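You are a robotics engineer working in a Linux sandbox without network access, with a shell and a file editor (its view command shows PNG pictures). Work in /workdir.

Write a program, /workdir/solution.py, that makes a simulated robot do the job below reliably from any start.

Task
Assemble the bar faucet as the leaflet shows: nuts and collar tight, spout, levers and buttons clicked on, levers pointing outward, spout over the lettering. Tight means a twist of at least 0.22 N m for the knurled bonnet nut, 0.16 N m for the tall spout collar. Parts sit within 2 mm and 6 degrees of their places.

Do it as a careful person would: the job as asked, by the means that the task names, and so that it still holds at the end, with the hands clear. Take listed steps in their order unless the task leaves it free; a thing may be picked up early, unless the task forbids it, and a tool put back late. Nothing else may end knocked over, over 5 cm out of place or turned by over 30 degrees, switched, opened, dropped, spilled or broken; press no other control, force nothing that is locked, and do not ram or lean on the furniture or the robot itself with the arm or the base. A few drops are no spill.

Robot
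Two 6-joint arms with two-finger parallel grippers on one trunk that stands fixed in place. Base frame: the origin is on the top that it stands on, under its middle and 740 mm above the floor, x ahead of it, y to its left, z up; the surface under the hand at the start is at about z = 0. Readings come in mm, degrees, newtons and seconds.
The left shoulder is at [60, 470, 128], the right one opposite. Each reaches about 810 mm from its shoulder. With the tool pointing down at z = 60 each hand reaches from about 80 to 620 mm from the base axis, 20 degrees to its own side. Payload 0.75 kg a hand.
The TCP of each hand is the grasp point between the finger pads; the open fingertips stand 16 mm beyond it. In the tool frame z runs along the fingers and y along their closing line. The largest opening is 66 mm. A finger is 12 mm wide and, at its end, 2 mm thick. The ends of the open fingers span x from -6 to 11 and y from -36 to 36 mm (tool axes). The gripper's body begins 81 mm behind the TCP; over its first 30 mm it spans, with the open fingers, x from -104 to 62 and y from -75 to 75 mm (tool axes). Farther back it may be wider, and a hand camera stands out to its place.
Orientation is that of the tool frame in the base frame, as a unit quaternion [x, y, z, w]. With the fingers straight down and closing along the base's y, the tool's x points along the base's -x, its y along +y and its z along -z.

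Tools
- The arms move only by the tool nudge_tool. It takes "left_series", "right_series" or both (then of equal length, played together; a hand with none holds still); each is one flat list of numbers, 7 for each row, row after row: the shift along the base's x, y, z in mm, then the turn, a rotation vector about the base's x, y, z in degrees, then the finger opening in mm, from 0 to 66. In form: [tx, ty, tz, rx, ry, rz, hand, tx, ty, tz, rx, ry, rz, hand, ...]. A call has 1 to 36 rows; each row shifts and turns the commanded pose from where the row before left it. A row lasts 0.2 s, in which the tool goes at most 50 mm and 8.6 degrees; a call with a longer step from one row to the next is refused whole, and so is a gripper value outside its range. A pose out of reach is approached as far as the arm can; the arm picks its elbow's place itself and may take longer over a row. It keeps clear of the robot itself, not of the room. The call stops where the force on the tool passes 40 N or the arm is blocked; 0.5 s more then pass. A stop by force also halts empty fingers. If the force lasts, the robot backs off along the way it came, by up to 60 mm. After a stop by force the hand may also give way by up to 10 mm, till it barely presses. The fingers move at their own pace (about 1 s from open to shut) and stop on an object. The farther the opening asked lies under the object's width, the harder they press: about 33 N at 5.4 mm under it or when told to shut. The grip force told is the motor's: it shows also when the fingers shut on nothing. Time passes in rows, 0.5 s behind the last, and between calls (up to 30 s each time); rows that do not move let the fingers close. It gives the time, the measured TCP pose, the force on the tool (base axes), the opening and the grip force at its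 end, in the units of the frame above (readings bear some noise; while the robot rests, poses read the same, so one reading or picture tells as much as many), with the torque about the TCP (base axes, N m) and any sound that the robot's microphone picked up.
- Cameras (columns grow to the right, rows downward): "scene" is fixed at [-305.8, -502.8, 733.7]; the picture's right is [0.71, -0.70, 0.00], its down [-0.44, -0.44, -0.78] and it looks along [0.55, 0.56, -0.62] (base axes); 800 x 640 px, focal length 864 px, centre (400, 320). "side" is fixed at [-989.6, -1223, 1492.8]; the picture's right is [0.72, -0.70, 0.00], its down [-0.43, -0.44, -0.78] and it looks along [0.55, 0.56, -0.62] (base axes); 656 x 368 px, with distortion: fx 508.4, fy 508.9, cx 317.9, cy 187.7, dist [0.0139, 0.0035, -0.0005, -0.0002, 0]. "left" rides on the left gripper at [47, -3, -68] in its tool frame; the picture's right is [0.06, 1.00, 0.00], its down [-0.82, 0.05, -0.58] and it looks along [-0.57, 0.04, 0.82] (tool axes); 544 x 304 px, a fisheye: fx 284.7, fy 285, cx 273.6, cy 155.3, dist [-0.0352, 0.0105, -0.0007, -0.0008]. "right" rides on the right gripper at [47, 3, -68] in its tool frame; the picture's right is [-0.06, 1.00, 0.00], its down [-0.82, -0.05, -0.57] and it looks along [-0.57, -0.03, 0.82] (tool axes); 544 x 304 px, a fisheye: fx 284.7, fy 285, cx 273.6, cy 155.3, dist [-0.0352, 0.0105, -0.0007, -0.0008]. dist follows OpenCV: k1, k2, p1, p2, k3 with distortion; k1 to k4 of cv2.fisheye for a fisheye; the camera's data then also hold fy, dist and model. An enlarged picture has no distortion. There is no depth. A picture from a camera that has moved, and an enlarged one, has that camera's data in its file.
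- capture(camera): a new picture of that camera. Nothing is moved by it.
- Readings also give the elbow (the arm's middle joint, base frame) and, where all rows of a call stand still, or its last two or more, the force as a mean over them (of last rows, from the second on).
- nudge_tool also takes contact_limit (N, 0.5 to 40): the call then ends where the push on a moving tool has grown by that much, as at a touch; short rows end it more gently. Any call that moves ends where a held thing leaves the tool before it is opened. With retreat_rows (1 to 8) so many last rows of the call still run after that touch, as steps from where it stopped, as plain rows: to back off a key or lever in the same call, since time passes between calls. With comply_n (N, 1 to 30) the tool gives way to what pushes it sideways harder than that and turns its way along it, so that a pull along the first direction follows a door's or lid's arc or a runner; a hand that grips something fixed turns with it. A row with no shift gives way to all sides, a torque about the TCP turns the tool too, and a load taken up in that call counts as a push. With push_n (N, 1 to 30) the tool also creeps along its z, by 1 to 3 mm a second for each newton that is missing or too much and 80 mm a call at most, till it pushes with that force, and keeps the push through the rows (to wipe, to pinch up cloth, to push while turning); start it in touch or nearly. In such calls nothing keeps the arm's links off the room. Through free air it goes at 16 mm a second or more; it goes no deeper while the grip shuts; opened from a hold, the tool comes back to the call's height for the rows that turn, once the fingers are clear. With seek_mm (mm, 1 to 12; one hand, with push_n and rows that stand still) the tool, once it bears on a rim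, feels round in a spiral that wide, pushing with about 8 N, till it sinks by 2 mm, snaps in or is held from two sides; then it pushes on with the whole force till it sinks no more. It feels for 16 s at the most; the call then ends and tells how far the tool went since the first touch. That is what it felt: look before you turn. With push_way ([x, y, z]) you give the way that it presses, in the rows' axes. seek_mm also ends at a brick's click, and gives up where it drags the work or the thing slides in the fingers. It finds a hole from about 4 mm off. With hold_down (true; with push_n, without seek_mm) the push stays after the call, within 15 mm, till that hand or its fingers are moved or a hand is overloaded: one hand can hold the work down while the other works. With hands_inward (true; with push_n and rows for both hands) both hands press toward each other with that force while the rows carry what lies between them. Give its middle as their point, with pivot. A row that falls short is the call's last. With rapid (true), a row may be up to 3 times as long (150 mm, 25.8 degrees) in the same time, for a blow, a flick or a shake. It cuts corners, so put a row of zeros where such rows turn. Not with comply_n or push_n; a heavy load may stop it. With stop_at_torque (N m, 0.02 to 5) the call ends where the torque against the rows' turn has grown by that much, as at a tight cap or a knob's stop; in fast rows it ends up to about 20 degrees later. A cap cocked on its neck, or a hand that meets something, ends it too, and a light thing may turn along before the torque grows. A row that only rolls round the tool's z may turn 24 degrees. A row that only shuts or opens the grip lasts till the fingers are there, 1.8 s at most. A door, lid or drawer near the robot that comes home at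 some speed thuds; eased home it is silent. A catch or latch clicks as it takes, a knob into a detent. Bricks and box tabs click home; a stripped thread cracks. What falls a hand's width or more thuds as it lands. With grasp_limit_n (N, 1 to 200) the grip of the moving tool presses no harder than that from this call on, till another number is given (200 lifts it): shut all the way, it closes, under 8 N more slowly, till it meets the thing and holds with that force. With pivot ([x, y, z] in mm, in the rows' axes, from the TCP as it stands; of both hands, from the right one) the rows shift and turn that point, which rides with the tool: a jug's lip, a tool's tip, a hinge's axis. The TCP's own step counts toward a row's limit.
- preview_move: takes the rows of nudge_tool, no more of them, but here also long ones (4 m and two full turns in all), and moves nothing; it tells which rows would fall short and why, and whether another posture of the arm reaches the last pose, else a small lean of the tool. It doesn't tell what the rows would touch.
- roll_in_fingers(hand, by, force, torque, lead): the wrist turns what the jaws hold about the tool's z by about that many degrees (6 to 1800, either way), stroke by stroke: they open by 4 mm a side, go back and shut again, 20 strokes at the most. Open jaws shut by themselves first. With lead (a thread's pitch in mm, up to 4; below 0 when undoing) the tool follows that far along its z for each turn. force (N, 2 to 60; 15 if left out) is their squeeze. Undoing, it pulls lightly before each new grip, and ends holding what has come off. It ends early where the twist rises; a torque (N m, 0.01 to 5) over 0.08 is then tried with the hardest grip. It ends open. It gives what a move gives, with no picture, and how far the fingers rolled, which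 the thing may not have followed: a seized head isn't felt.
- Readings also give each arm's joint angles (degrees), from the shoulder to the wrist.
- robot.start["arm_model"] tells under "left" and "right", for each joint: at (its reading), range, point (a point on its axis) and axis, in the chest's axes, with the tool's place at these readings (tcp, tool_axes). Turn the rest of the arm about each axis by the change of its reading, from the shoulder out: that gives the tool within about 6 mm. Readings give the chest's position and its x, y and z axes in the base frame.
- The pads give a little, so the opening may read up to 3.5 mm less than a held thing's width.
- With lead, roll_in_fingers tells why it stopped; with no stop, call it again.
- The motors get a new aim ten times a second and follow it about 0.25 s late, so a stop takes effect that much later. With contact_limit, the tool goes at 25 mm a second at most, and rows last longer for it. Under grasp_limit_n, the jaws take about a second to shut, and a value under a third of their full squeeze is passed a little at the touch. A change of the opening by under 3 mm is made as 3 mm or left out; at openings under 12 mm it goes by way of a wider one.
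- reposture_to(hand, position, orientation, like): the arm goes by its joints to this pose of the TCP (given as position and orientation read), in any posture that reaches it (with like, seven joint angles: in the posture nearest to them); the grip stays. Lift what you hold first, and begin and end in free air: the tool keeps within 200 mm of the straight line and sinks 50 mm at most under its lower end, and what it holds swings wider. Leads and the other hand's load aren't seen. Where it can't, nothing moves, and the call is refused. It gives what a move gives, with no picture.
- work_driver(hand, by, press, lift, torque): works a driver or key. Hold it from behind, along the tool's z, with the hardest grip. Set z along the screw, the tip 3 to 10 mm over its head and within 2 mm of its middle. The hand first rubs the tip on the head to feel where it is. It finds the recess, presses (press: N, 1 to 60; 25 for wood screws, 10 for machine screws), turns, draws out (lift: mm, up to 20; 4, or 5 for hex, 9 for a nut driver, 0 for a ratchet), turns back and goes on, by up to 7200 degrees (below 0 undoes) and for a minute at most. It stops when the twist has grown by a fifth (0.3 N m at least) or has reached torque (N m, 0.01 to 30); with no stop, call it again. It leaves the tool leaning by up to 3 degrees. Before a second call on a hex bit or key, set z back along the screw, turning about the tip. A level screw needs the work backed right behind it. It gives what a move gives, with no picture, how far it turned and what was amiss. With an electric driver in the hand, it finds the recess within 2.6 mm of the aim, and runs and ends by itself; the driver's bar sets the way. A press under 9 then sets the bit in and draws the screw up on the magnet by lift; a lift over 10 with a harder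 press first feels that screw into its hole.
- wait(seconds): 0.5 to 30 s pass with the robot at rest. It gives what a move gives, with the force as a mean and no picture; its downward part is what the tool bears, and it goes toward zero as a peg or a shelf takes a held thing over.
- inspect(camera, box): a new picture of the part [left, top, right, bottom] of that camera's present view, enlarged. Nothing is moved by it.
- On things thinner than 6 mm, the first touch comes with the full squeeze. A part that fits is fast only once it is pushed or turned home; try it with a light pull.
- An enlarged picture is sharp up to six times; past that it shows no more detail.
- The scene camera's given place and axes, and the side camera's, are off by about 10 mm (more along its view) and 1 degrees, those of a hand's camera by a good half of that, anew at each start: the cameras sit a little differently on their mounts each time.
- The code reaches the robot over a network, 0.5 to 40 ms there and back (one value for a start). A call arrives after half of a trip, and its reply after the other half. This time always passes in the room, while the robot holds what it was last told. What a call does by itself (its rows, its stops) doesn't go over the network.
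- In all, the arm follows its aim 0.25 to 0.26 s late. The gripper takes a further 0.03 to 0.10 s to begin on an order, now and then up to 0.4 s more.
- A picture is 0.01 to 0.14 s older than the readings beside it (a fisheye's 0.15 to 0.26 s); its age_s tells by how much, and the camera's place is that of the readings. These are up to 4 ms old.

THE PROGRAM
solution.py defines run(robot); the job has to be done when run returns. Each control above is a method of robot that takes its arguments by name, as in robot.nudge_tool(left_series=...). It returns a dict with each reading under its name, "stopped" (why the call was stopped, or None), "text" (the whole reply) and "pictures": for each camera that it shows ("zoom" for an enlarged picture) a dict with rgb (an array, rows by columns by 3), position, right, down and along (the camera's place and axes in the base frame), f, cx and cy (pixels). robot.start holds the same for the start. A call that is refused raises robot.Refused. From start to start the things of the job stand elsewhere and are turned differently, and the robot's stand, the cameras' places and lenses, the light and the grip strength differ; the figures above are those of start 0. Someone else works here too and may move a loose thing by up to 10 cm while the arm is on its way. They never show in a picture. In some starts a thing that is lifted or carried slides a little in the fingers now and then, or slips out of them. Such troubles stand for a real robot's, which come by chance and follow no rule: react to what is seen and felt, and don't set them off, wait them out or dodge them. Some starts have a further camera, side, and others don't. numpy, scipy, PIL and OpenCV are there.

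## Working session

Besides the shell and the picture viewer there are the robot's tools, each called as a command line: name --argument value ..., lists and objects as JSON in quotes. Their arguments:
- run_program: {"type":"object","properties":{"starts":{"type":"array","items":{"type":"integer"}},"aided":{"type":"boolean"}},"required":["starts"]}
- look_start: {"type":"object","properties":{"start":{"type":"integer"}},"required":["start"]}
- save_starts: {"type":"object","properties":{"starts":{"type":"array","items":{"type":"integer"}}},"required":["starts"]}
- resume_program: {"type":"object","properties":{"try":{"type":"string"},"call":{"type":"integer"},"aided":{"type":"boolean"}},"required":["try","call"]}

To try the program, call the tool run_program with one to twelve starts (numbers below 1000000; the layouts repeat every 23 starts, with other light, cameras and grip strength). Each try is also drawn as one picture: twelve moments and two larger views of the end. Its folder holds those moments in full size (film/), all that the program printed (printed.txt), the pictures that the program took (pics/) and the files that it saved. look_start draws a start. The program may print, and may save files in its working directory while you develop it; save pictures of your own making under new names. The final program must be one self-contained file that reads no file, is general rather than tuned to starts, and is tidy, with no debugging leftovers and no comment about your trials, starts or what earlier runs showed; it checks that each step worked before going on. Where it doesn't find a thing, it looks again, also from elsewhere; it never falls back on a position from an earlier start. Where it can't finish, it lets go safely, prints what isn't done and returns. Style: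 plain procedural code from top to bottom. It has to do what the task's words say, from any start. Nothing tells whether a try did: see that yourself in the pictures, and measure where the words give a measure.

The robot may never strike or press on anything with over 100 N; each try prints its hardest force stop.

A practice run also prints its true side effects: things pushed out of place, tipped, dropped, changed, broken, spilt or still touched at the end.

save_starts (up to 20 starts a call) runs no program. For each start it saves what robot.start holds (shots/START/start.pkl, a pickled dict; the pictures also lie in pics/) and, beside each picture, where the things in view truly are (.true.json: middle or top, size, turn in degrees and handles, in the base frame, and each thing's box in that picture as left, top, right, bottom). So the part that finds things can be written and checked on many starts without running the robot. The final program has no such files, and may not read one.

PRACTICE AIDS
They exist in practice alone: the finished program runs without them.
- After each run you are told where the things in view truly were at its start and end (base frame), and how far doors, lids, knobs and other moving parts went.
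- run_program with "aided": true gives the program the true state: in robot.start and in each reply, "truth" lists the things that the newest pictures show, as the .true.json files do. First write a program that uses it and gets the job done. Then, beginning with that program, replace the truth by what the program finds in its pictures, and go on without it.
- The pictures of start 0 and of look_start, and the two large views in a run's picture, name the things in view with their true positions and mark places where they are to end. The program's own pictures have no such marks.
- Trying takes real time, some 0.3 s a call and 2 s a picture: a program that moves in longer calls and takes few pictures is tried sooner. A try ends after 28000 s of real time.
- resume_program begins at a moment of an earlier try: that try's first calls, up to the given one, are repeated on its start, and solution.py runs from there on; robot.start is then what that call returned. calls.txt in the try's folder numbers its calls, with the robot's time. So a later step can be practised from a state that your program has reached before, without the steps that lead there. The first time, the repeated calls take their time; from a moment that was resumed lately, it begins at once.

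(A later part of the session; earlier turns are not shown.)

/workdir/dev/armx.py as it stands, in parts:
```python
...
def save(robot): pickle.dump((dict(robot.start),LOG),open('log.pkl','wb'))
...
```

run_program --starts '[395,376,377,378,379,380,381,382,383,384,385,386]'

```text
start 395: the program ran to its end; ended at 1465 s after 974 calls; force stops 0; side effects: none; picture: runs/053_start395/film.png
truly, at the start (base frame, mm): brass tap body middle [321.0, 10.0, 36.0], turned -92.0 degrees; chrome deck cover middle [490.0, 291.0, 15.0], turned -21.0 degrees; seat seal middle [175.0, 429.0, 5.0], turned 40.0 degrees; seat seal middle [212.0, 1.0, 5.0], turned 53.0 degrees; seat seal middle [278.0, 378.0, 9.0], turned -145.0 degrees; valve cartridge middle [325.0, 305.0, 33.0], turned -90.0 degrees; valve cartridge middle [398.0, 154.0, 33.0], turned 80.0 degrees; knurled bonnet nut middle [329.0, -371.0, 16.0], turned 30.0 degrees; knurled bonnet nut middle [213.0, -68.0, 16.0], turned -81.0 degrees; tall spout collar middle [232.0, -382.0, 18.0], turned -175.0 degrees; red banded lever middle [310.0, -202.0, 24.0], turned -90.0 degrees; blue banded lever middle [452.0, 47.0, 14.0], turned -118.0 degrees; index button middle [430.0, -165.0, 16.0], turned -90.0 degrees; index button middle [430.0, -225.0, 16.0], turned -90.0 degrees; gooseneck spout middle [375.0, -310.0, 100.0], turned -90.0 degrees; spout parts board middle [335.0, -240.0, 27.0], turned -90.0 degrees
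truly, at the end (base frame, mm): brass tap body middle [314.0, 18.0, 36.0], turned -91.0 degrees; chrome deck cover middle [313.0, 18.0, 44.0], turned -91.0 degrees; seat seal middle [315.0, 17.0, 51.0], turned -99.0 degrees; seat seal middle [316.0, 68.0, 51.0], turned 88.0 degrees; seat seal middle [313.0, -33.0, 51.0], turned 88.0 degrees; valve cartridge middle [313.0, -33.0, 80.0], turned -136.0 degrees; valve cartridge middle [316.0, 68.0, 80.0], turned 48.0 degrees; knurled bonnet nut middle [313.0, -33.0, 70.0], turned -146.0 degrees; knurled bonnet nut middle [315.0, 68.0, 70.0], turned -154.0 degrees; tall spout collar middle [314.0, 18.0, 76.0], turned 78.0 degrees; red banded lever middle [316.0, 93.0, 101.0], turned -92.0 degrees; blue banded lever middle [312.0, -58.0, 101.0], turned -91.0 degrees; index button middle [315.0, 68.0, 116.0], turned -46.0 degrees; index button middle [313.0, -33.0, 116.0], turned -54.0 degrees; gooseneck spout middle [273.0, 18.0, 146.0], turned -91.0 degrees; valve parts board middle [335.0, 260.0, 5.0], turned -90.0 degrees
The faucet is assembled.

start 376: the program ran to its end; ended at 1477 s after 1051 calls; force stops 0; side effects: none; picture: runs/053_start376/film.png
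truly, at the start (base frame, mm): brass tap body middle [274.0, -36.0, 36.0], turned -86.0 degrees; chrome deck cover middle [372.0, 298.0, 18.0], turned 92.0 degrees; seat seal middle [158.0, 138.0, 5.0], turned -68.0 degrees; seat seal middle [132.0, 259.0, 5.0], turned -31.0 degrees; seat seal middle [100.0, 150.0, 5.0], turned 52.0 degrees; valve cartridge middle [303.0, 252.0, 33.0], turned -90.0 degrees; valve cartridge middle [177.0, 259.0, 23.0], turned -66.0 degrees; knurled bonnet nut middle [188.0, -262.0, 26.0], turned -70.0 degrees; knurled bonnet nut middle [421.0, -123.0, 16.0], turned 134.0 degrees; tall spout collar middle [103.0, -292.0, 18.0], turned 135.0 degrees; red banded lever middle [265.0, -242.0, 24.0], turned -90.0 degrees; blue banded lever middle [271.0, -457.0, 14.0], turned -22.0 degrees; index button middle [385.0, -205.0, 16.0], turned -90.0 degrees; index button middle [385.0, -265.0, 16.0], turned -90.0 degrees; gooseneck spout middle [330.0, -350.0, 100.0], turned -90.0 degrees; spout parts board middle [290.0, -280.0, 27.0], turned -90.0 degrees
truly, at the end (base frame, mm): brass tap body middle [272.0, -38.0, 36.0], turned -86.0 degrees; chrome deck cover middle [271.0, -38.0, 44.0], turned 94.0 degrees; valve cartridge middle [269.0, 12.0, 80.0], turned -117.0 degrees; valve cartridge middle [275.0, -89.0, 80.0], turned -48.0 degrees; knurled bonnet nut middle [275.0, -89.0, 70.0], turned -80.0 degrees; knurled bonnet nut middle [269.0, 12.0, 70.0], turned 127.0 degrees; tall spout collar middle [272.0, -38.0, 76.0], turned -68.0 degrees; red banded lever middle [267.0, 37.0, 101.0], turned -87.0 degrees; blue banded lever middle [277.0, -114.0, 101.0], turned -86.0 degrees; index button middle [269.0, 12.0, 116.0], turned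 -71.0 degrees; index button middle [275.0, -89.0, 116.0], turned -62.0 degrees; gooseneck spout middle [231.0, -41.0, 146.0], turned -86.0 degrees; spout parts board middle [290.0, -280.0, 27.0], turned -90.0 degrees; valve parts board middle [313.0, 207.0, 5.0], turned -90.0 degrees; leaflet middle [564.0, -56.0, 133.0], turned -90.0 degrees
Trouble: the seal is no longer there
The faucet is assembled.

start 377: the program ran to its end; ended at 1560 s after 1018 calls; force stops 1, the hardest at 40 N; side effects: none; picture: runs/053_start377/film.png
truly, at the start (base frame, mm): brass tap body middle [325.0, 10.0, 36.0], turned -90.0 degrees; chrome deck cover middle [446.0, 91.0, 14.0], turned -94.0 degrees; seat seal middle [504.0, 261.0, 5.0], turned 116.0 degrees; seat seal middle [89.0, 92.0, 5.0], turned -6.0 degrees; seat seal middle [230.0, 83.0, 5.0], turned -150.0 degrees; valve cartridge middle [325.0, 305.0, 33.0], turned -90.0 degrees; valve cartridge middle [169.0, 274.0, 23.0], turned -89.0 degrees; knurled bonnet nut middle [383.0, -373.0, 16.0], turned -146.0 degrees; knurled bonnet nut middle [492.0, -275.0, 16.0], turned 120.0 degrees; tall spout collar middle [290.0, -391.0, 18.0], turned -117.0 degrees; red banded lever middle [310.0, -202.0, 24.0], turned -90.0 degrees; blue banded lever middle [451.0, -47.0, 14.0], turned -36.0 degrees; index button middle [430.0, -165.0, 16.0], turned -90.0 degrees; index button middle [430.0, -225.0, 16.0], turned -90.0 degrees; gooseneck spout middle [375.0, -310.0, 100.0], turned -90.0 degrees; spout parts board middle [335.0, -240.0, 27.0], turned -90.0 degrees
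truly, at the end (base frame, mm): brass tap body middle [321.0, 11.0, 36.0], turned -90.0 degrees; chrome deck cover middle [321.0, 10.0, 44.0], turned -90.0 degrees; valve cartridge middle [321.0, 61.0, 80.0], turned -120.0 degrees; valve cartridge middle [321.0, -40.0, 80.0], turned -105.0 degrees; knurled bonnet nut middle [321.0, -40.0, 70.0], turned -24.0 degrees; knurled bonnet nut middle [321.0, 62.0, 70.0], turned -178.0 degrees; tall spout collar middle [321.0, 11.0, 76.0], turned 46.0 degrees; red banded lever middle [321.0, 86.0, 101.0], turned -90.0 degrees; blue banded lever middle [321.0, -65.0, 101.0], turned -91.0 degrees; index button middle [321.0, 62.0, 116.0], turned -45.0 degrees; index button middle [321.0, -40.0, 116.0], turned -64.0 degrees; gooseneck spout middle [280.0, 10.0, 146.0], turned -89.0 degrees; valve parts board middle [335.0, 260.0, 5.0], turned -90.0 degrees; spout parts board middle [335.0, -240.0, 27.0], turned -90.0 degrees
Trouble: the cartridge is no longer there
Trouble: the cartridge is no longer there
The faucet is assembled.

start 378: the program ran to its end; ended at 1395 s after 935 calls; force stops 0; side effects: none; picture: runs/053_start378/film.png
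truly, at the start (base frame, mm): brass tap body middle [301.0, 6.0, 36.0], turned -83.0 degrees; chrome deck cover middle [429.0, 264.0, 18.0], turned 113.0 degrees; seat seal middle [453.0, 64.0, 5.0], turned -79.0 degrees; seat seal middle [292.0, 279.0, 15.0], turned -106.0 degrees; seat seal middle [364.0, 175.0, 15.0], turned 39.0 degrees; valve cartridge middle [322.0, 324.0, 33.0], turned -83.0 degrees; valve cartridge middle [413.0, -94.0, 23.0], turned -168.0 degrees; knurled bonnet nut middle [244.0, -400.0, 16.0], turned 153.0 degrees; knurled bonnet nut middle [175.0, -133.0, 16.0], turned 117.0 degrees; tall spout collar middle [166.0, -237.0, 18.0], turned -164.0 degrees; red banded lever middle [310.0, -202.0, 24.0], turned -90.0 degrees; blue banded lever middle [370.0, -208.0, 24.0], turned -90.0 degrees; index button middle [430.0, -165.0, 16.0], turned -90.0 degrees; index button middle [430.0, -225.0, 16.0], turned -90.0 degrees; gooseneck spout middle [375.0, -310.0, 100.0], turned -90.0 degrees; spout parts board middle [335.0, -240.0, 27.0], turned -90.0 degrees
truly, at the end (base frame, mm): brass tap body middle [300.0, 7.0, 36.0], turned -83.0 degrees; chrome deck cover middle [299.0, 7.0, 44.0], turned 97.0 degrees; seat seal middle [293.0, 58.0, 51.0], turned -60.0 degrees; seat seal middle [306.0, -43.0, 51.0], turned -3.0 degrees; valve cartridge middle [306.0, -43.0, 80.0], turned -131.0 degrees; knurled bonnet nut middle [306.0, -43.0, 70.0], turned -139.0 degrees; knurled bonnet nut middle [293.0, 57.0, 70.0], turned 129.0 degrees; tall spout collar middle [300.0, 7.0, 76.0], turned -21.0 degrees; red banded lever middle [290.0, 82.0, 101.0], turned -83.0 degrees; blue banded lever middle [309.0, -68.0, 101.0], turned -83.0 degrees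; index button middle [293.0, 57.0, 116.0], turned -8.0 degrees; index button middle [306.0, -43.0, 116.0], turned -68.0 degrees; gooseneck spout middle [259.0, 2.0, 146.0], turned -82.0 degrees; valve parts board middle [337.0, 280.0, 5.0], turned -83.0 degrees; spout parts board middle [334.0, -240.0, 27.0], turned -90.0 degrees
The faucet is assembled.

start 379: the program ran to its end; ended at 1529 s after 1007 calls; force stops 0; side effects: none; picture: runs/053_start379/film.png
truly, at the start (base frame, mm): brass tap body middle [325.0, 10.0, 36.0], turned -90.0 degrees; chrome deck cover middle [433.0, 236.0, 18.0], turned -65.0 degrees; seat seal middle [241.0, 422.0, 5.0], turned 108.0 degrees; seat seal middle [445.0, 351.0, 15.0], turned 60.0 degrees; seat seal middle [463.0, 23.0, 5.0], turned -101.0 degrees; valve cartridge middle [325.0, 305.0, 33.0], turned -90.0 degrees; valve cartridge middle [418.0, 122.0, 23.0], turned 110.0 degrees; knurled bonnet nut middle [420.0, -386.0, 16.0], turned -118.0 degrees; knurled bonnet nut middle [224.0, -281.0, 26.0], turned -176.0 degrees; tall spout collar middle [378.0, -236.0, 28.0], turned -19.0 degrees; red banded lever middle [310.0, -202.0, 24.0], turned -90.0 degrees; blue banded lever middle [272.0, -385.0, 11.0], turned -77.0 degrees; index button middle [430.0, -165.0, 16.0], turned -90.0 degrees; index button middle [430.0, -225.0, 16.0], turned -90.0 degrees; gooseneck spout middle [375.0, -310.0, 100.0], turned -90.0 degrees; spout parts board middle [335.0, -240.0, 27.0], turned -90.0 degrees
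truly, at the end (base frame, mm): brass tap body middle [321.0, 13.0, 36.0], turned -90.0 degrees; chrome deck cover middle [321.0, 13.0, 44.0], turned -90.0 degrees; seat seal middle [321.0, 64.0, 51.0], turned 16.0 degrees; seat seal middle [322.0, 13.0, 51.0], turned -121.0 degrees; valve cartridge middle [321.0, 64.0, 80.0], turned -140.0 degrees; valve cartridge middle [321.0, -38.0, 80.0], turned 35.0 degrees; knurled bonnet nut middle [322.0, -38.0, 70.0], turned -41.0 degrees; knurled bonnet nut middle [321.0, 64.0, 70.0], turned -145.0 degrees; tall spout collar middle [321.0, 13.0, 76.0], turned 59.0 degrees; red banded lever middle [321.0, 88.0, 101.0], turned -89.0 degrees; blue banded lever middle [322.0, -63.0, 101.0], turned -90.0 degrees; index button middle [321.0, 64.0, 116.0], turned -46.0 degrees; index button middle [322.0, -38.0, 116.0], turned -58.0 degrees; gooseneck spout middle [280.0, 12.0, 146.0], turned -90.0 degrees; valve parts board middle [335.0, 260.0, 5.0], turned -90.0 degrees; spout parts board middle [335.0, -240.0, 27.0], turned -90.0 degrees
Trouble: the cartridge is no longer there
The faucet is assembled.

start 380: the program ran to its end; ended at 1542 s after 1001 calls; force stops 0; side effects: none; picture: runs/053_start380/film.png
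truly, at the start (base frame, mm): brass tap body middle [318.0, 15.0, 36.0], turned -86.0 degrees; chrome deck cover middle [421.0, 253.0, 18.0], turned 78.0 degrees; seat seal middle [425.0, 113.0, 5.0], turned 176.0 degrees; seat seal middle [330.0, 403.0, 5.0], turned 102.0 degrees; seat seal middle [222.0, 266.0, 15.0], turned 82.0 degrees; valve cartridge middle [332.0, 314.0, 33.0], turned -93.0 degrees; valve cartridge middle [200.0, 212.0, 23.0], turned -17.0 degrees; knurled bonnet nut middle [507.0, -263.0, 16.0], turned 57.0 degrees; knurled bonnet nut middle [455.0, -42.0, 16.0], turned -178.0 degrees; tall spout collar middle [250.0, -408.0, 18.0], turned -23.0 degrees; red banded lever middle [312.0, -197.0, 24.0], turned -90.0 degrees; blue banded lever middle [414.0, -380.0, 14.0], turned 21.0 degrees; index button middle [432.0, -159.0, 16.0], turned -90.0 degrees; index button middle [432.0, -219.0, 16.0], turned -90.0 degrees; gooseneck spout middle [377.0, -304.0, 100.0], turned -90.0 degrees; spout parts board middle [337.0, -234.0, 27.0], turned -90.0 degrees
truly, at the end (base frame, mm): brass tap body middle [315.0, 16.0, 36.0], turned -87.0 degrees; chrome deck cover middle [315.0, 17.0, 44.0], turned 93.0 degrees; seat seal middle [315.0, 17.0, 51.0], turned 146.0 degrees; seat seal middle [317.0, -34.0, 51.0], turned 20.0 degrees; seat seal middle [312.0, 68.0, 51.0], turned 89.0 degrees; valve cartridge middle [312.0, 67.0, 80.0], turned -120.0 degrees; valve cartridge middle [317.0, -35.0, 80.0], turned -61.0 degrees; knurled bonnet nut middle [317.0, -34.0, 70.0], turned 95.0 degrees; knurled bonnet nut middle [312.0, 67.0, 70.0], turned -172.0 degrees; tall spout collar middle [315.0, 16.0, 76.0], turned -41.0 degrees; red banded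 lever middle [310.0, 92.0, 101.0], turned -87.0 degrees; blue banded lever middle [318.0, -59.0, 101.0], turned -88.0 degrees; index button middle [312.0, 67.0, 116.0], turned -41.0 degrees; index button middle [317.0, -34.0, 116.0], turned -72.0 degrees; gooseneck spout middle [273.0, 15.0, 146.0], turned -89.0 degrees; valve parts board middle [339.0, 269.0, 5.0], turned -93.0 degrees
The faucet is assembled.

start 381: the program ran to its end; ended at 1581 s after 1183 calls; force stops 0; side effects: none; picture: runs/053_start381/film.png
truly, at the start (base frame, mm): brass tap body middle [323.0, -3.0, 36.0], turned -89.0 degrees; chrome deck cover middle [398.0, 217.0, 18.0], turned -151.0 degrees; seat seal middle [267.0, 211.0, 15.0], turned -61.0 degrees; seat seal middle [323.0, 445.0, 5.0], turned 66.0 degrees; seat seal middle [147.0, 64.0, 5.0], turned -176.0 degrees; valve cartridge middle [325.0, 305.0, 33.0], turned -90.0 degrees; valve cartridge middle [518.0, 340.0, 10.0], turned -90.0 degrees; knurled bonnet nut middle [225.0, -110.0, 16.0], turned -77.0 degrees; knurled bonnet nut middle [443.0, -105.0, 16.0], turned -66.0 degrees; tall spout collar middle [420.0, -388.0, 18.0], turned 129.0 degrees; red banded lever middle [310.0, -202.0, 24.0], turned -90.0 degrees; blue banded lever middle [155.0, -331.0, 14.0], turned 160.0 degrees; index button middle [430.0, -165.0, 16.0], turned -90.0 degrees; index button middle [430.0, -225.0, 16.0], turned -90.0 degrees; gooseneck spout middle [375.0, -310.0, 100.0], turned -90.0 degrees; valve parts board middle [335.0, 260.0, 5.0], turned -90.0 degrees
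truly, at the end (base frame, mm): brass tap body middle [323.0, -3.0, 36.0], turned -89.0 degrees; chrome deck cover middle [323.0, -2.0, 44.0], turned 91.0 degrees; valve cartridge middle [322.0, 48.0, 80.0], turned -119.0 degrees; valve cartridge middle [323.0, -54.0, 80.0], turned 170.0 degrees; knurled bonnet nut middle [322.0, 48.0, 70.0], turned -75.0 degrees; knurled bonnet nut middle [324.0, -53.0, 70.0], turned -63.0 degrees; tall spout collar middle [323.0, -3.0, 76.0], turned -83.0 degrees; red banded lever middle [321.0, 73.0, 101.0], turned -89.0 degrees; blue banded lever middle [324.0, -78.0, 101.0], turned -89.0 degrees; index button middle [322.0, 48.0, 116.0], turned -42.0 degrees; index button middle [324.0, -53.0, 116.0], turned -58.0 degrees; gooseneck spout middle [281.0, -3.0, 146.0], turned -89.0 degrees; valve parts board middle [335.0, 260.0, 5.0], turned -90.0 degrees; spout parts board middle [335.0, -240.0, 27.0], turned -90.0 degrees
Trouble: the lever is no longer there
The faucet is assembled.

start 382: the program ran to its end; ended at 1645 s after 1056 calls; force stops 0; side effects: none; picture: runs/053_start382/film.png
truly, at the start (base frame, mm): brass tap body middle [273.0, 4.0, 36.0], turned -87.0 degrees; chrome deck cover middle [384.0, 287.0, 18.0], turned -19.0 degrees; seat seal middle [376.0, -65.0, 5.0], turned -87.0 degrees; seat seal middle [328.0, 204.0, 15.0], turned -2.0 degrees; seat seal middle [388.0, 108.0, 5.0], turned 4.0 degrees; valve cartridge middle [275.0, 305.0, 33.0], turned -90.0 degrees; valve cartridge middle [175.0, -18.0, 23.0], turned 172.0 degrees; knurled bonnet nut middle [283.0, -403.0, 16.0], turned -103.0 degrees; knurled bonnet nut middle [433.0, -281.0, 16.0], turned -166.0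 degrees; tall spout collar middle [182.0, -194.0, 28.0], turned -101.0 degrees; red banded lever middle [260.0, -202.0, 24.0], turned -90.0 degrees; blue banded lever middle [135.0, -272.0, 14.0], turned 71.0 degrees; index button middle [380.0, -165.0, 16.0], turned -90.0 degrees; index button middle [380.0, -225.0, 16.0], turned -90.0 degrees; gooseneck spout middle [325.0, -310.0, 100.0], turned -90.0 degrees; spout parts board middle [285.0, -240.0, 27.0], turned -90.0 degrees
truly, at the end (base frame, mm): brass tap body middle [269.0, 10.0, 36.0], turned -86.0 degrees; chrome deck cover middle [269.0, 11.0, 44.0], turned -86.0 degrees; seat seal middle [269.0, 10.0, 51.0], turned -42.0 degrees; seat seal middle [267.0, 61.0, 51.0], turned -27.0 degrees; seat seal middle [273.0, -40.0, 51.0], turned -138.0 degrees; valve cartridge middle [266.0, 61.0, 80.0], turned -116.0 degrees; valve cartridge middle [272.0, -40.0, 80.0], turned -139.0 degrees; knurled bonnet nut middle [272.0, -41.0, 70.0], turned -25.0 degrees; knurled bonnet nut middle [266.0, 61.0, 70.0], turned -10.0 degrees; tall spout collar middle [269.0, 10.0, 76.0], turned 95.0 degrees; red banded lever middle [265.0, 86.0, 101.0], turned -87.0 degrees; blue banded lever middle [274.0, -65.0, 101.0], turned -86.0 degrees; index button middle [266.0, 61.0, 116.0], turned -86.0 degrees; index button middle [272.0, -41.0, 116.0], turned -71.0 degrees; gooseneck spout middle [228.0, 8.0, 146.0], turned -87.0 degrees; valve parts board middle [285.0, 260.0, 5.0], turned -90.0 degrees
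Trouble: the lever slipped out of the fingers
Trouble: the lever is no longer there
The faucet is assembled.

start 383: the program ran to its end; ended at 1384 s after 891 calls; force stops 0; side effects: none; picture: runs/053_start383/film.png
truly, at the start (base frame, mm): brass tap body middle [299.0, -36.0, 36.0], turned -88.0 degrees; chrome deck cover middle [400.0, 323.0, 18.0], turned -67.0 degrees; seat seal middle [429.0, 61.0, 5.0], turned -80.0 degrees; seat seal middle [196.0, -140.0, 5.0], turned -162.0 degrees; seat seal middle [1.0, 87.0, 5.0], turned 28.0 degrees; valve cartridge middle [294.0, 280.0, 33.0], turned -96.0 degrees; valve cartridge middle [163.0, -40.0, 23.0], turned -35.0 degrees; knurled bonnet nut middle [424.0, -36.0, 16.0], turned -8.0 degrees; knurled bonnet nut middle [421.0, -99.0, 16.0], turned -53.0 degrees; tall spout collar middle [107.0, -297.0, 18.0], turned -89.0 degrees; red banded lever middle [260.0, -252.0, 24.0], turned -90.0 degrees; blue banded lever middle [396.0, -444.0, 14.0], turned -29.0 degrees; index button middle [380.0, -215.0, 16.0], turned -90.0 degrees; index button middle [380.0, -275.0, 16.0], turned -90.0 degrees; gooseneck spout middle [325.0, -360.0, 100.0], turned -90.0 degrees; spout parts board middle [285.0, -290.0, 27.0], turned -90.0 degrees
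truly, at the end (base frame, mm): brass tap body middle [296.0, -38.0, 36.0], turned -89.0 degrees; chrome deck cover middle [295.0, -38.0, 44.0], turned 91.0 degrees; seat seal middle [295.0, 13.0, 51.0], turned 1.0 degrees; seat seal middle [297.0, -88.0, 51.0], turned -28.0 degrees; valve cartridge middle [295.0, 13.0, 80.0], turned -110.0 degrees; valve cartridge middle [297.0, -89.0, 80.0], turned -48.0 degrees; knurled bonnet nut middle [295.0, 13.0, 70.0], turned 94.0 degrees; knurled bonnet nut middle [297.0, -88.0, 70.0], turned -139.0 degrees; tall spout collar middle [296.0, -38.0, 76.0], turned -82.0 degrees; red banded lever middle [294.0, 38.0, 101.0], turned -89.0 degrees; blue banded lever middle [297.0, -113.0, 101.0], turned -89.0 degrees; index button middle [295.0, 13.0, 116.0], turned -72.0 degrees; index button middle [297.0, -88.0, 116.0], turned -59.0 degrees; gooseneck spout middle [255.0, -38.0, 146.0], turned -89.0 degrees; spout parts board middle [285.0, -290.0, 27.0], turned -90.0 degrees; valve parts board middle [300.0, 234.0, 5.0], turned -96.0 degrees
Trouble: the nut is no longer there
The faucet is assembled.

start 384: the program ran to its end; ended at 1357 s after 1113 calls; force stops 0; side effects: none; picture: runs/053_start384/film.png
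truly, at the start (base frame, mm): brass tap body middle [277.0, -36.0, 36.0], turned -94.0 degrees; chrome deck cover middle [388.0, 290.0, 18.0], turned -84.0 degrees; seat seal middle [124.0, 139.0, 5.0], turned -77.0 degrees; seat seal middle [140.0, 68.0, 5.0], turned 139.0 degrees; seat seal middle [151.0, -133.0, 5.0], turned 21.0 degrees; valve cartridge middle [275.0, 255.0, 33.0], turned -90.0 degrees; valve cartridge middle [166.0, 341.0, 23.0], turned -55.0 degrees; knurled bonnet nut middle [237.0, -430.0, 16.0], turned 10.0 degrees; knurled bonnet nut middle [462.0, -302.0, 16.0], turned -114.0 degrees; tall spout collar middle [180.0, -389.0, 28.0], turned -92.0 degrees; red banded lever middle [268.0, -246.0, 24.0], turned -88.0 degrees; blue banded lever middle [328.0, -249.0, 24.0], turned -88.0 degrees; index button middle [387.0, -204.0, 16.0], turned -88.0 degrees; index button middle [389.0, -264.0, 16.0], turned -88.0 degrees; gooseneck spout middle [337.0, -352.0, 100.0], turned -88.0 degrees; valve parts board middle [285.0, 210.0, 5.0], turned -90.0 degrees
truly, at the end (base frame, mm): brass tap body middle [275.0, -36.0, 36.0], turned -94.0 degrees; chrome deck cover middle [274.0, -35.0, 44.0], turned -94.0 degrees; seat seal middle [277.0, 15.0, 51.0], turned -63.0 degrees; seat seal middle [271.0, -87.0, 51.0], turned 121.0 degrees; seat seal middle [274.0, -36.0, 51.0], turned -7.0 degrees; valve cartridge middle [278.0, 14.0, 80.0], turned -120.0 degrees; valve cartridge middle [272.0, -86.0, 80.0], turned 60.0 degrees; knurled bonnet nut middle [271.0, -87.0, 70.0], turned 86.0 degrees; knurled bonnet nut middle [278.0, 15.0, 70.0], turned -70.0 degrees; tall spout collar middle [275.0, -36.0, 76.0], turned -100.0 degrees; red banded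 lever middle [280.0, 39.0, 101.0], turned -94.0 degrees; blue banded lever middle [270.0, -111.0, 101.0], turned -93.0 degrees; index button middle [278.0, 15.0, 116.0], turned -64.0 degrees; index button middle [271.0, -87.0, 116.0], turned -61.0 degrees; gooseneck spout middle [234.0, -33.0, 146.0], turned -95.0 degrees; spout parts board middle [294.0, -283.0, 27.0], turned -88.0 degrees
The faucet is assembled.

start 385: the program ran to its end; ended at 1644 s after 1314 calls; force stops 0; side effects: none; picture: runs/053_start385/film.png
truly, at the start (base frame, mm): brass tap body middle [325.0, 5.0, 36.0], turned -88.0 degrees; chrome deck cover middle [383.0, 313.0, 18.0], turned 94.0 degrees; seat seal middle [449.0, 418.0, 5.0], turned -76.0 degrees; seat seal middle [232.0, 323.0, 15.0], turned -85.0 degrees; seat seal middle [430.0, 74.0, 5.0], turned 39.0 degrees; valve cartridge middle [314.0, 300.0, 33.0], turned -95.0 degrees; valve cartridge middle [483.0, 287.0, 23.0], turned -118.0 degrees; knurled bonnet nut middle [215.0, -93.0, 16.0], turned -118.0 degrees; knurled bonnet nut middle [190.0, -377.0, 16.0], turned -20.0 degrees; tall spout collar middle [497.0, -292.0, 18.0], turned -16.0 degrees; red banded lever middle [310.0, -202.0, 24.0], turned -90.0 degrees; blue banded lever middle [239.0, -298.0, 24.0], turned 120.0 degrees; index button middle [430.0, -165.0, 16.0], turned -90.0 degrees; index button middle [430.0, -225.0, 16.0], turned -90.0 degrees; gooseneck spout middle [375.0, -310.0, 100.0], turned -90.0 degrees; valve parts board middle [320.0, 255.0, 5.0], turned -95.0 degrees
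truly, at the end (base frame, mm): brass tap body middle [320.0, 9.0, 36.0], turned -87.0 degrees; chrome deck cover middle [320.0, 9.0, 44.0], turned 93.0 degrees; seat seal middle [318.0, 59.0, 51.0], turned -104.0 degrees; seat seal middle [320.0, 9.0, 51.0], turned 38.0 degrees; valve cartridge middle [318.0, 59.0, 80.0], turned -122.0 degrees; valve cartridge middle [322.0, -42.0, 80.0], turned 139.0 degrees; knurled bonnet nut middle [318.0, 60.0, 70.0], turned -83.0 degrees; knurled bonnet nut middle [323.0, -42.0, 70.0], turned -32.0 degrees; tall spout collar middle [320.0, 9.0, 76.0], turned -106.0 degrees; red banded lever middle [317.0, 84.0, 101.0], turned -87.0 degrees; blue banded lever middle [323.0, -67.0, 101.0], turned -88.0 degrees; index button middle [318.0, 59.0, 115.0], turned -57.0 degrees; index button middle [323.0, -42.0, 116.0], turned -73.0 degrees; gooseneck spout middle [279.0, 8.0, 146.0], turned -88.0 degrees; valve parts board middle [320.0, 255.0, 5.0], turned -95.0 degrees; spout parts board middle [335.0, -240.0, 27.0], turned -90.0 degrees
Trouble: the nut is no longer there
The faucet is assembled.

start 386: the program ran to its end; ended at 1382 s after 904 calls; force stops 0; side effects: none; picture: runs/053_start386/film.png
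truly, at the start (base frame, mm): brass tap body middle [295.0, -38.0, 36.0], turned -93.0 degrees; chrome deck cover middle [447.0, 139.0, 16.0], turned 99.0 degrees; seat seal middle [85.0, 178.0, 5.0], turned -119.0 degrees; seat seal middle [538.0, 238.0, 5.0], turned 84.0 degrees; seat seal middle [385.0, 308.0, 15.0], turned 148.0 degrees; valve cartridge middle [310.0, 263.0, 33.0], turned -87.0 degrees; valve cartridge middle [460.0, -31.0, 23.0], turned -168.0 degrees; knurled bonnet nut middle [317.0, -442.0, 16.0], turned -107.0 degrees; knurled bonnet nut middle [443.0, -164.0, 21.0], turned -117.0 degrees; tall spout collar middle [254.0, -255.0, 28.0], turned -82.0 degrees; red banded lever middle [310.0, -252.0, 24.0], turned -90.0 degrees; blue banded lever middle [446.0, -448.0, 14.0], turned -8.0 degrees; index button middle [430.0, -215.0, 16.0], turned -90.0 degrees; index button middle [430.0, -275.0, 16.0], turned -90.0 degrees; gooseneck spout middle [375.0, -360.0, 100.0], turned -90.0 degrees; valve parts board middle [322.0, 218.0, 5.0], turned -87.0 degrees
truly, at the end (base frame, mm): brass tap body middle [292.0, -40.0, 36.0], turned -93.0 degrees; chrome deck cover middle [292.0, -39.0, 44.0], turned 87.0 degrees; seat seal middle [289.0, -91.0, 51.0], turned -8.0 degrees; seat seal middle [295.0, 11.0, 51.0], turned 117.0 degrees; valve cartridge middle [295.0, 11.0, 80.0], turned -106.0 degrees; valve cartridge middle [289.0, -91.0, 80.0], turned -157.0 degrees; knurled bonnet nut middle [289.0, -91.0, 70.0], turned -2.0 degrees; knurled bonnet nut middle [295.0, 11.0, 70.0], turned -153.0 degrees; tall spout collar middle [292.0, -40.0, 76.0], turned -95.0 degrees; red banded lever middle [296.0, 36.0, 101.0], turned -94.0 degrees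; blue banded lever middle [287.0, -115.0, 101.0], turned -93.0 degrees; index button middle [295.0, 11.0, 116.0], turned -64.0 degrees; index button middle [289.0, -91.0, 116.0], turned -66.0 degrees; gooseneck spout middle [251.0, -37.0, 146.0], turned -93.0 degrees; valve parts board middle [322.0, 218.0, 5.0], turned -87.0 degrees; spout parts board middle [335.0, -290.0, 27.0], turned -90.0 degrees
Trouble: the cover slipped out of the fingers
The faucet is assembled.
```

```bash
cd /workdir && cmp solution.py dev/final_053.py && cmp solution.py runs/053_start386/solution.py && echo same && grep -n "TIGHT" solution.py | head -5; sed -n 1,16p solution.py; grep -n -i "trial\|start [0-9]\|earlier run\|debug\|TODO" solution.py; python - <<'E'
from PIL import Image
import glob
ims=[Image.open('runs/053_start%d/film.png'%s).convert('RGB') for s in (385,382,386,395)]
out=Image.new('RGB',(1280,1600))
for i,im in enumerate(ims): out.paste(im.crop((0,600,1280,1000)),(0,400*i))
out.save('m0.png')
E
```

```text
same
1705:TIGHT = {"nut": 0.38, "collar": 0.32}
1801:    spot.seat = pose((0, spot.y, spot.release if spot.kind in TIGHT else spot.height), about("z", yaw))
1949:    start, stopped, target, tight = wound(arm), False, TIGHT[spot.kind], False
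2111:        fast = spot.tight if spot.kind in TIGHT else job.clicked
2130:            arm = screw_down(job, spot) if spot.kind in TIGHT else click_on(job, spot)
"""Assemble the bar faucet with two arms and their hand cameras.

Lengths are in millimetres. A pose is a 4 x 4 matrix in the base frame unless its name says otherwise.
"""
import re
from itertools import product
from types import SimpleNamespace as Record

import cv2
import numpy as np
from scipy.spatial import cKDTree
from scipy.spatial.transform import Rotation

cv2.setNumThreads(1)
RANDOM = np.random.default_rng(0)
DEGREE = np.pi / 180
554:        trials = twists[:, None] + scatter(np.linalg.inv(3 * prior + 5 * metric / slack ** 2), 16 * 24).reshape(16, 24, 6)
555:        trials[:, 0] = twists
556:        merits = merit(trials.reshape(-1, 6), slack).reshape(16, 24)
557:        twists = trials[np.arange(16), merits.argmax(1)]
```

View /workdir/m0.png

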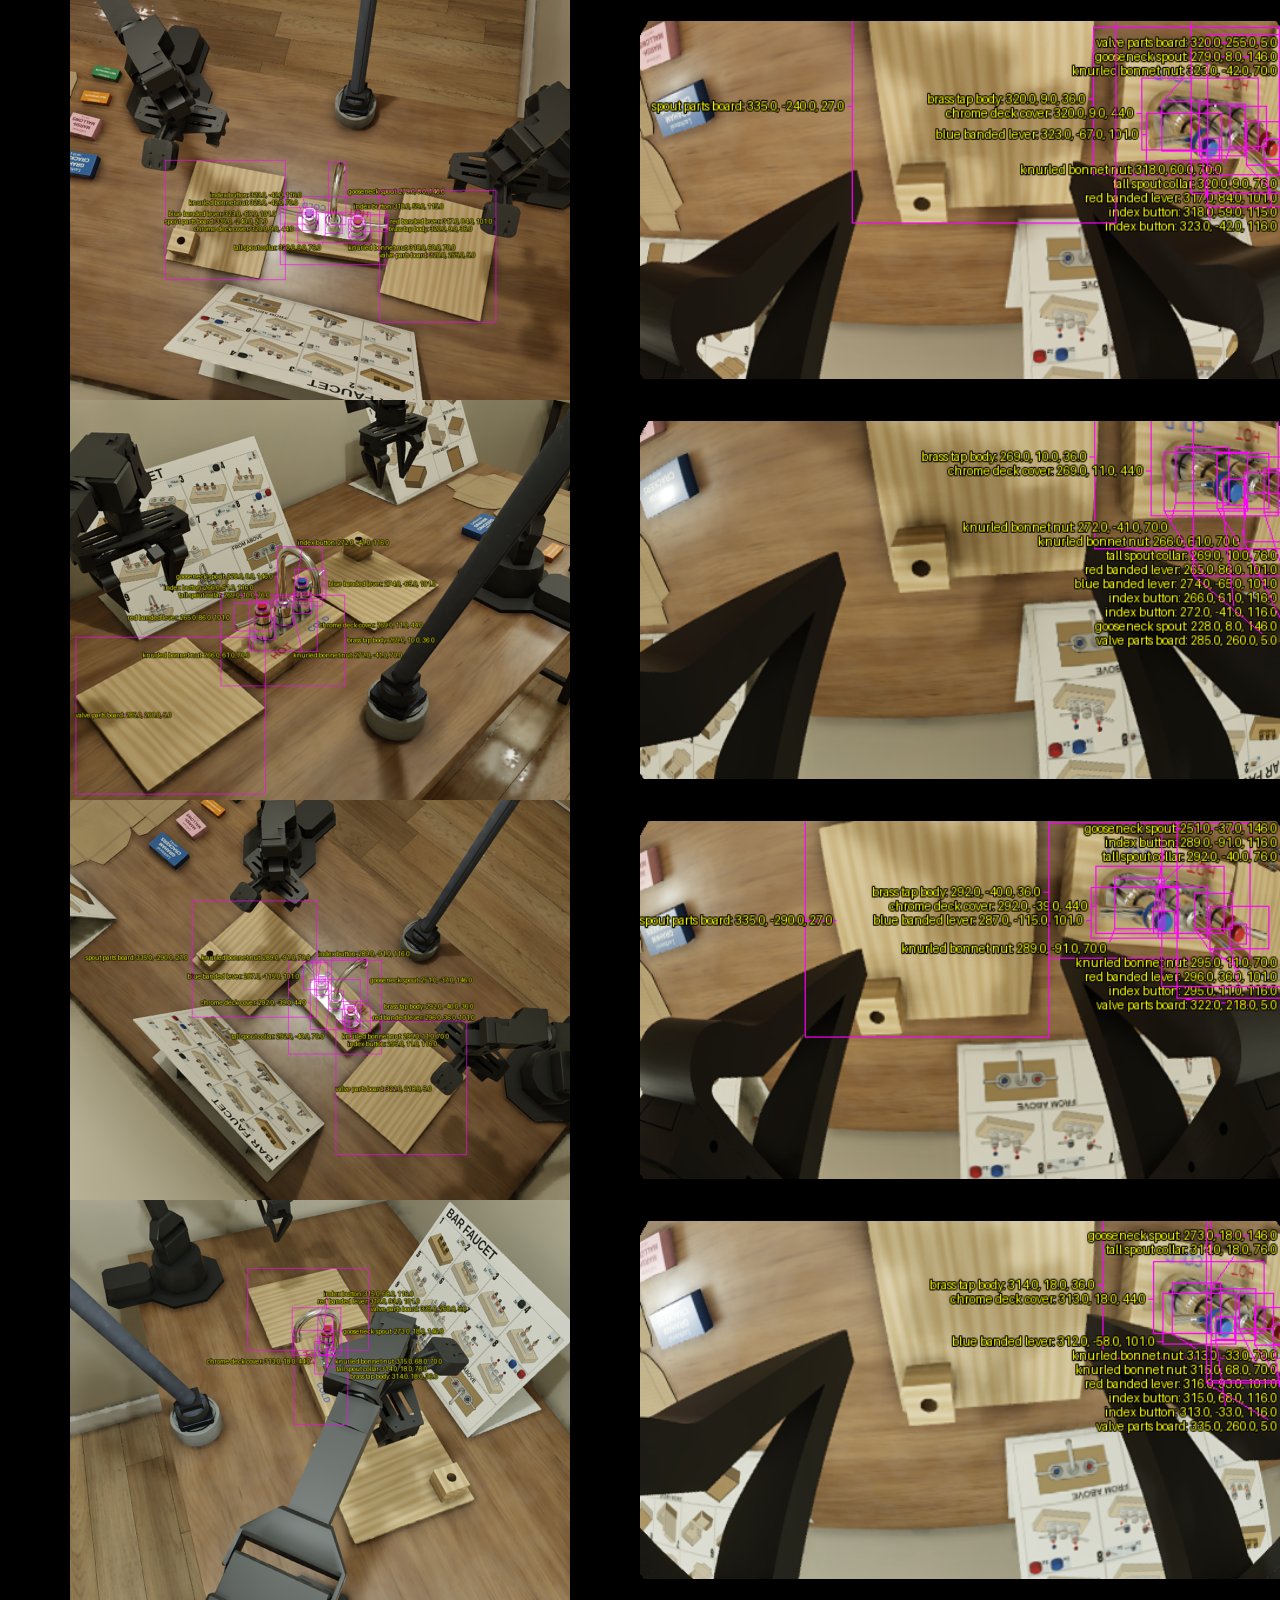

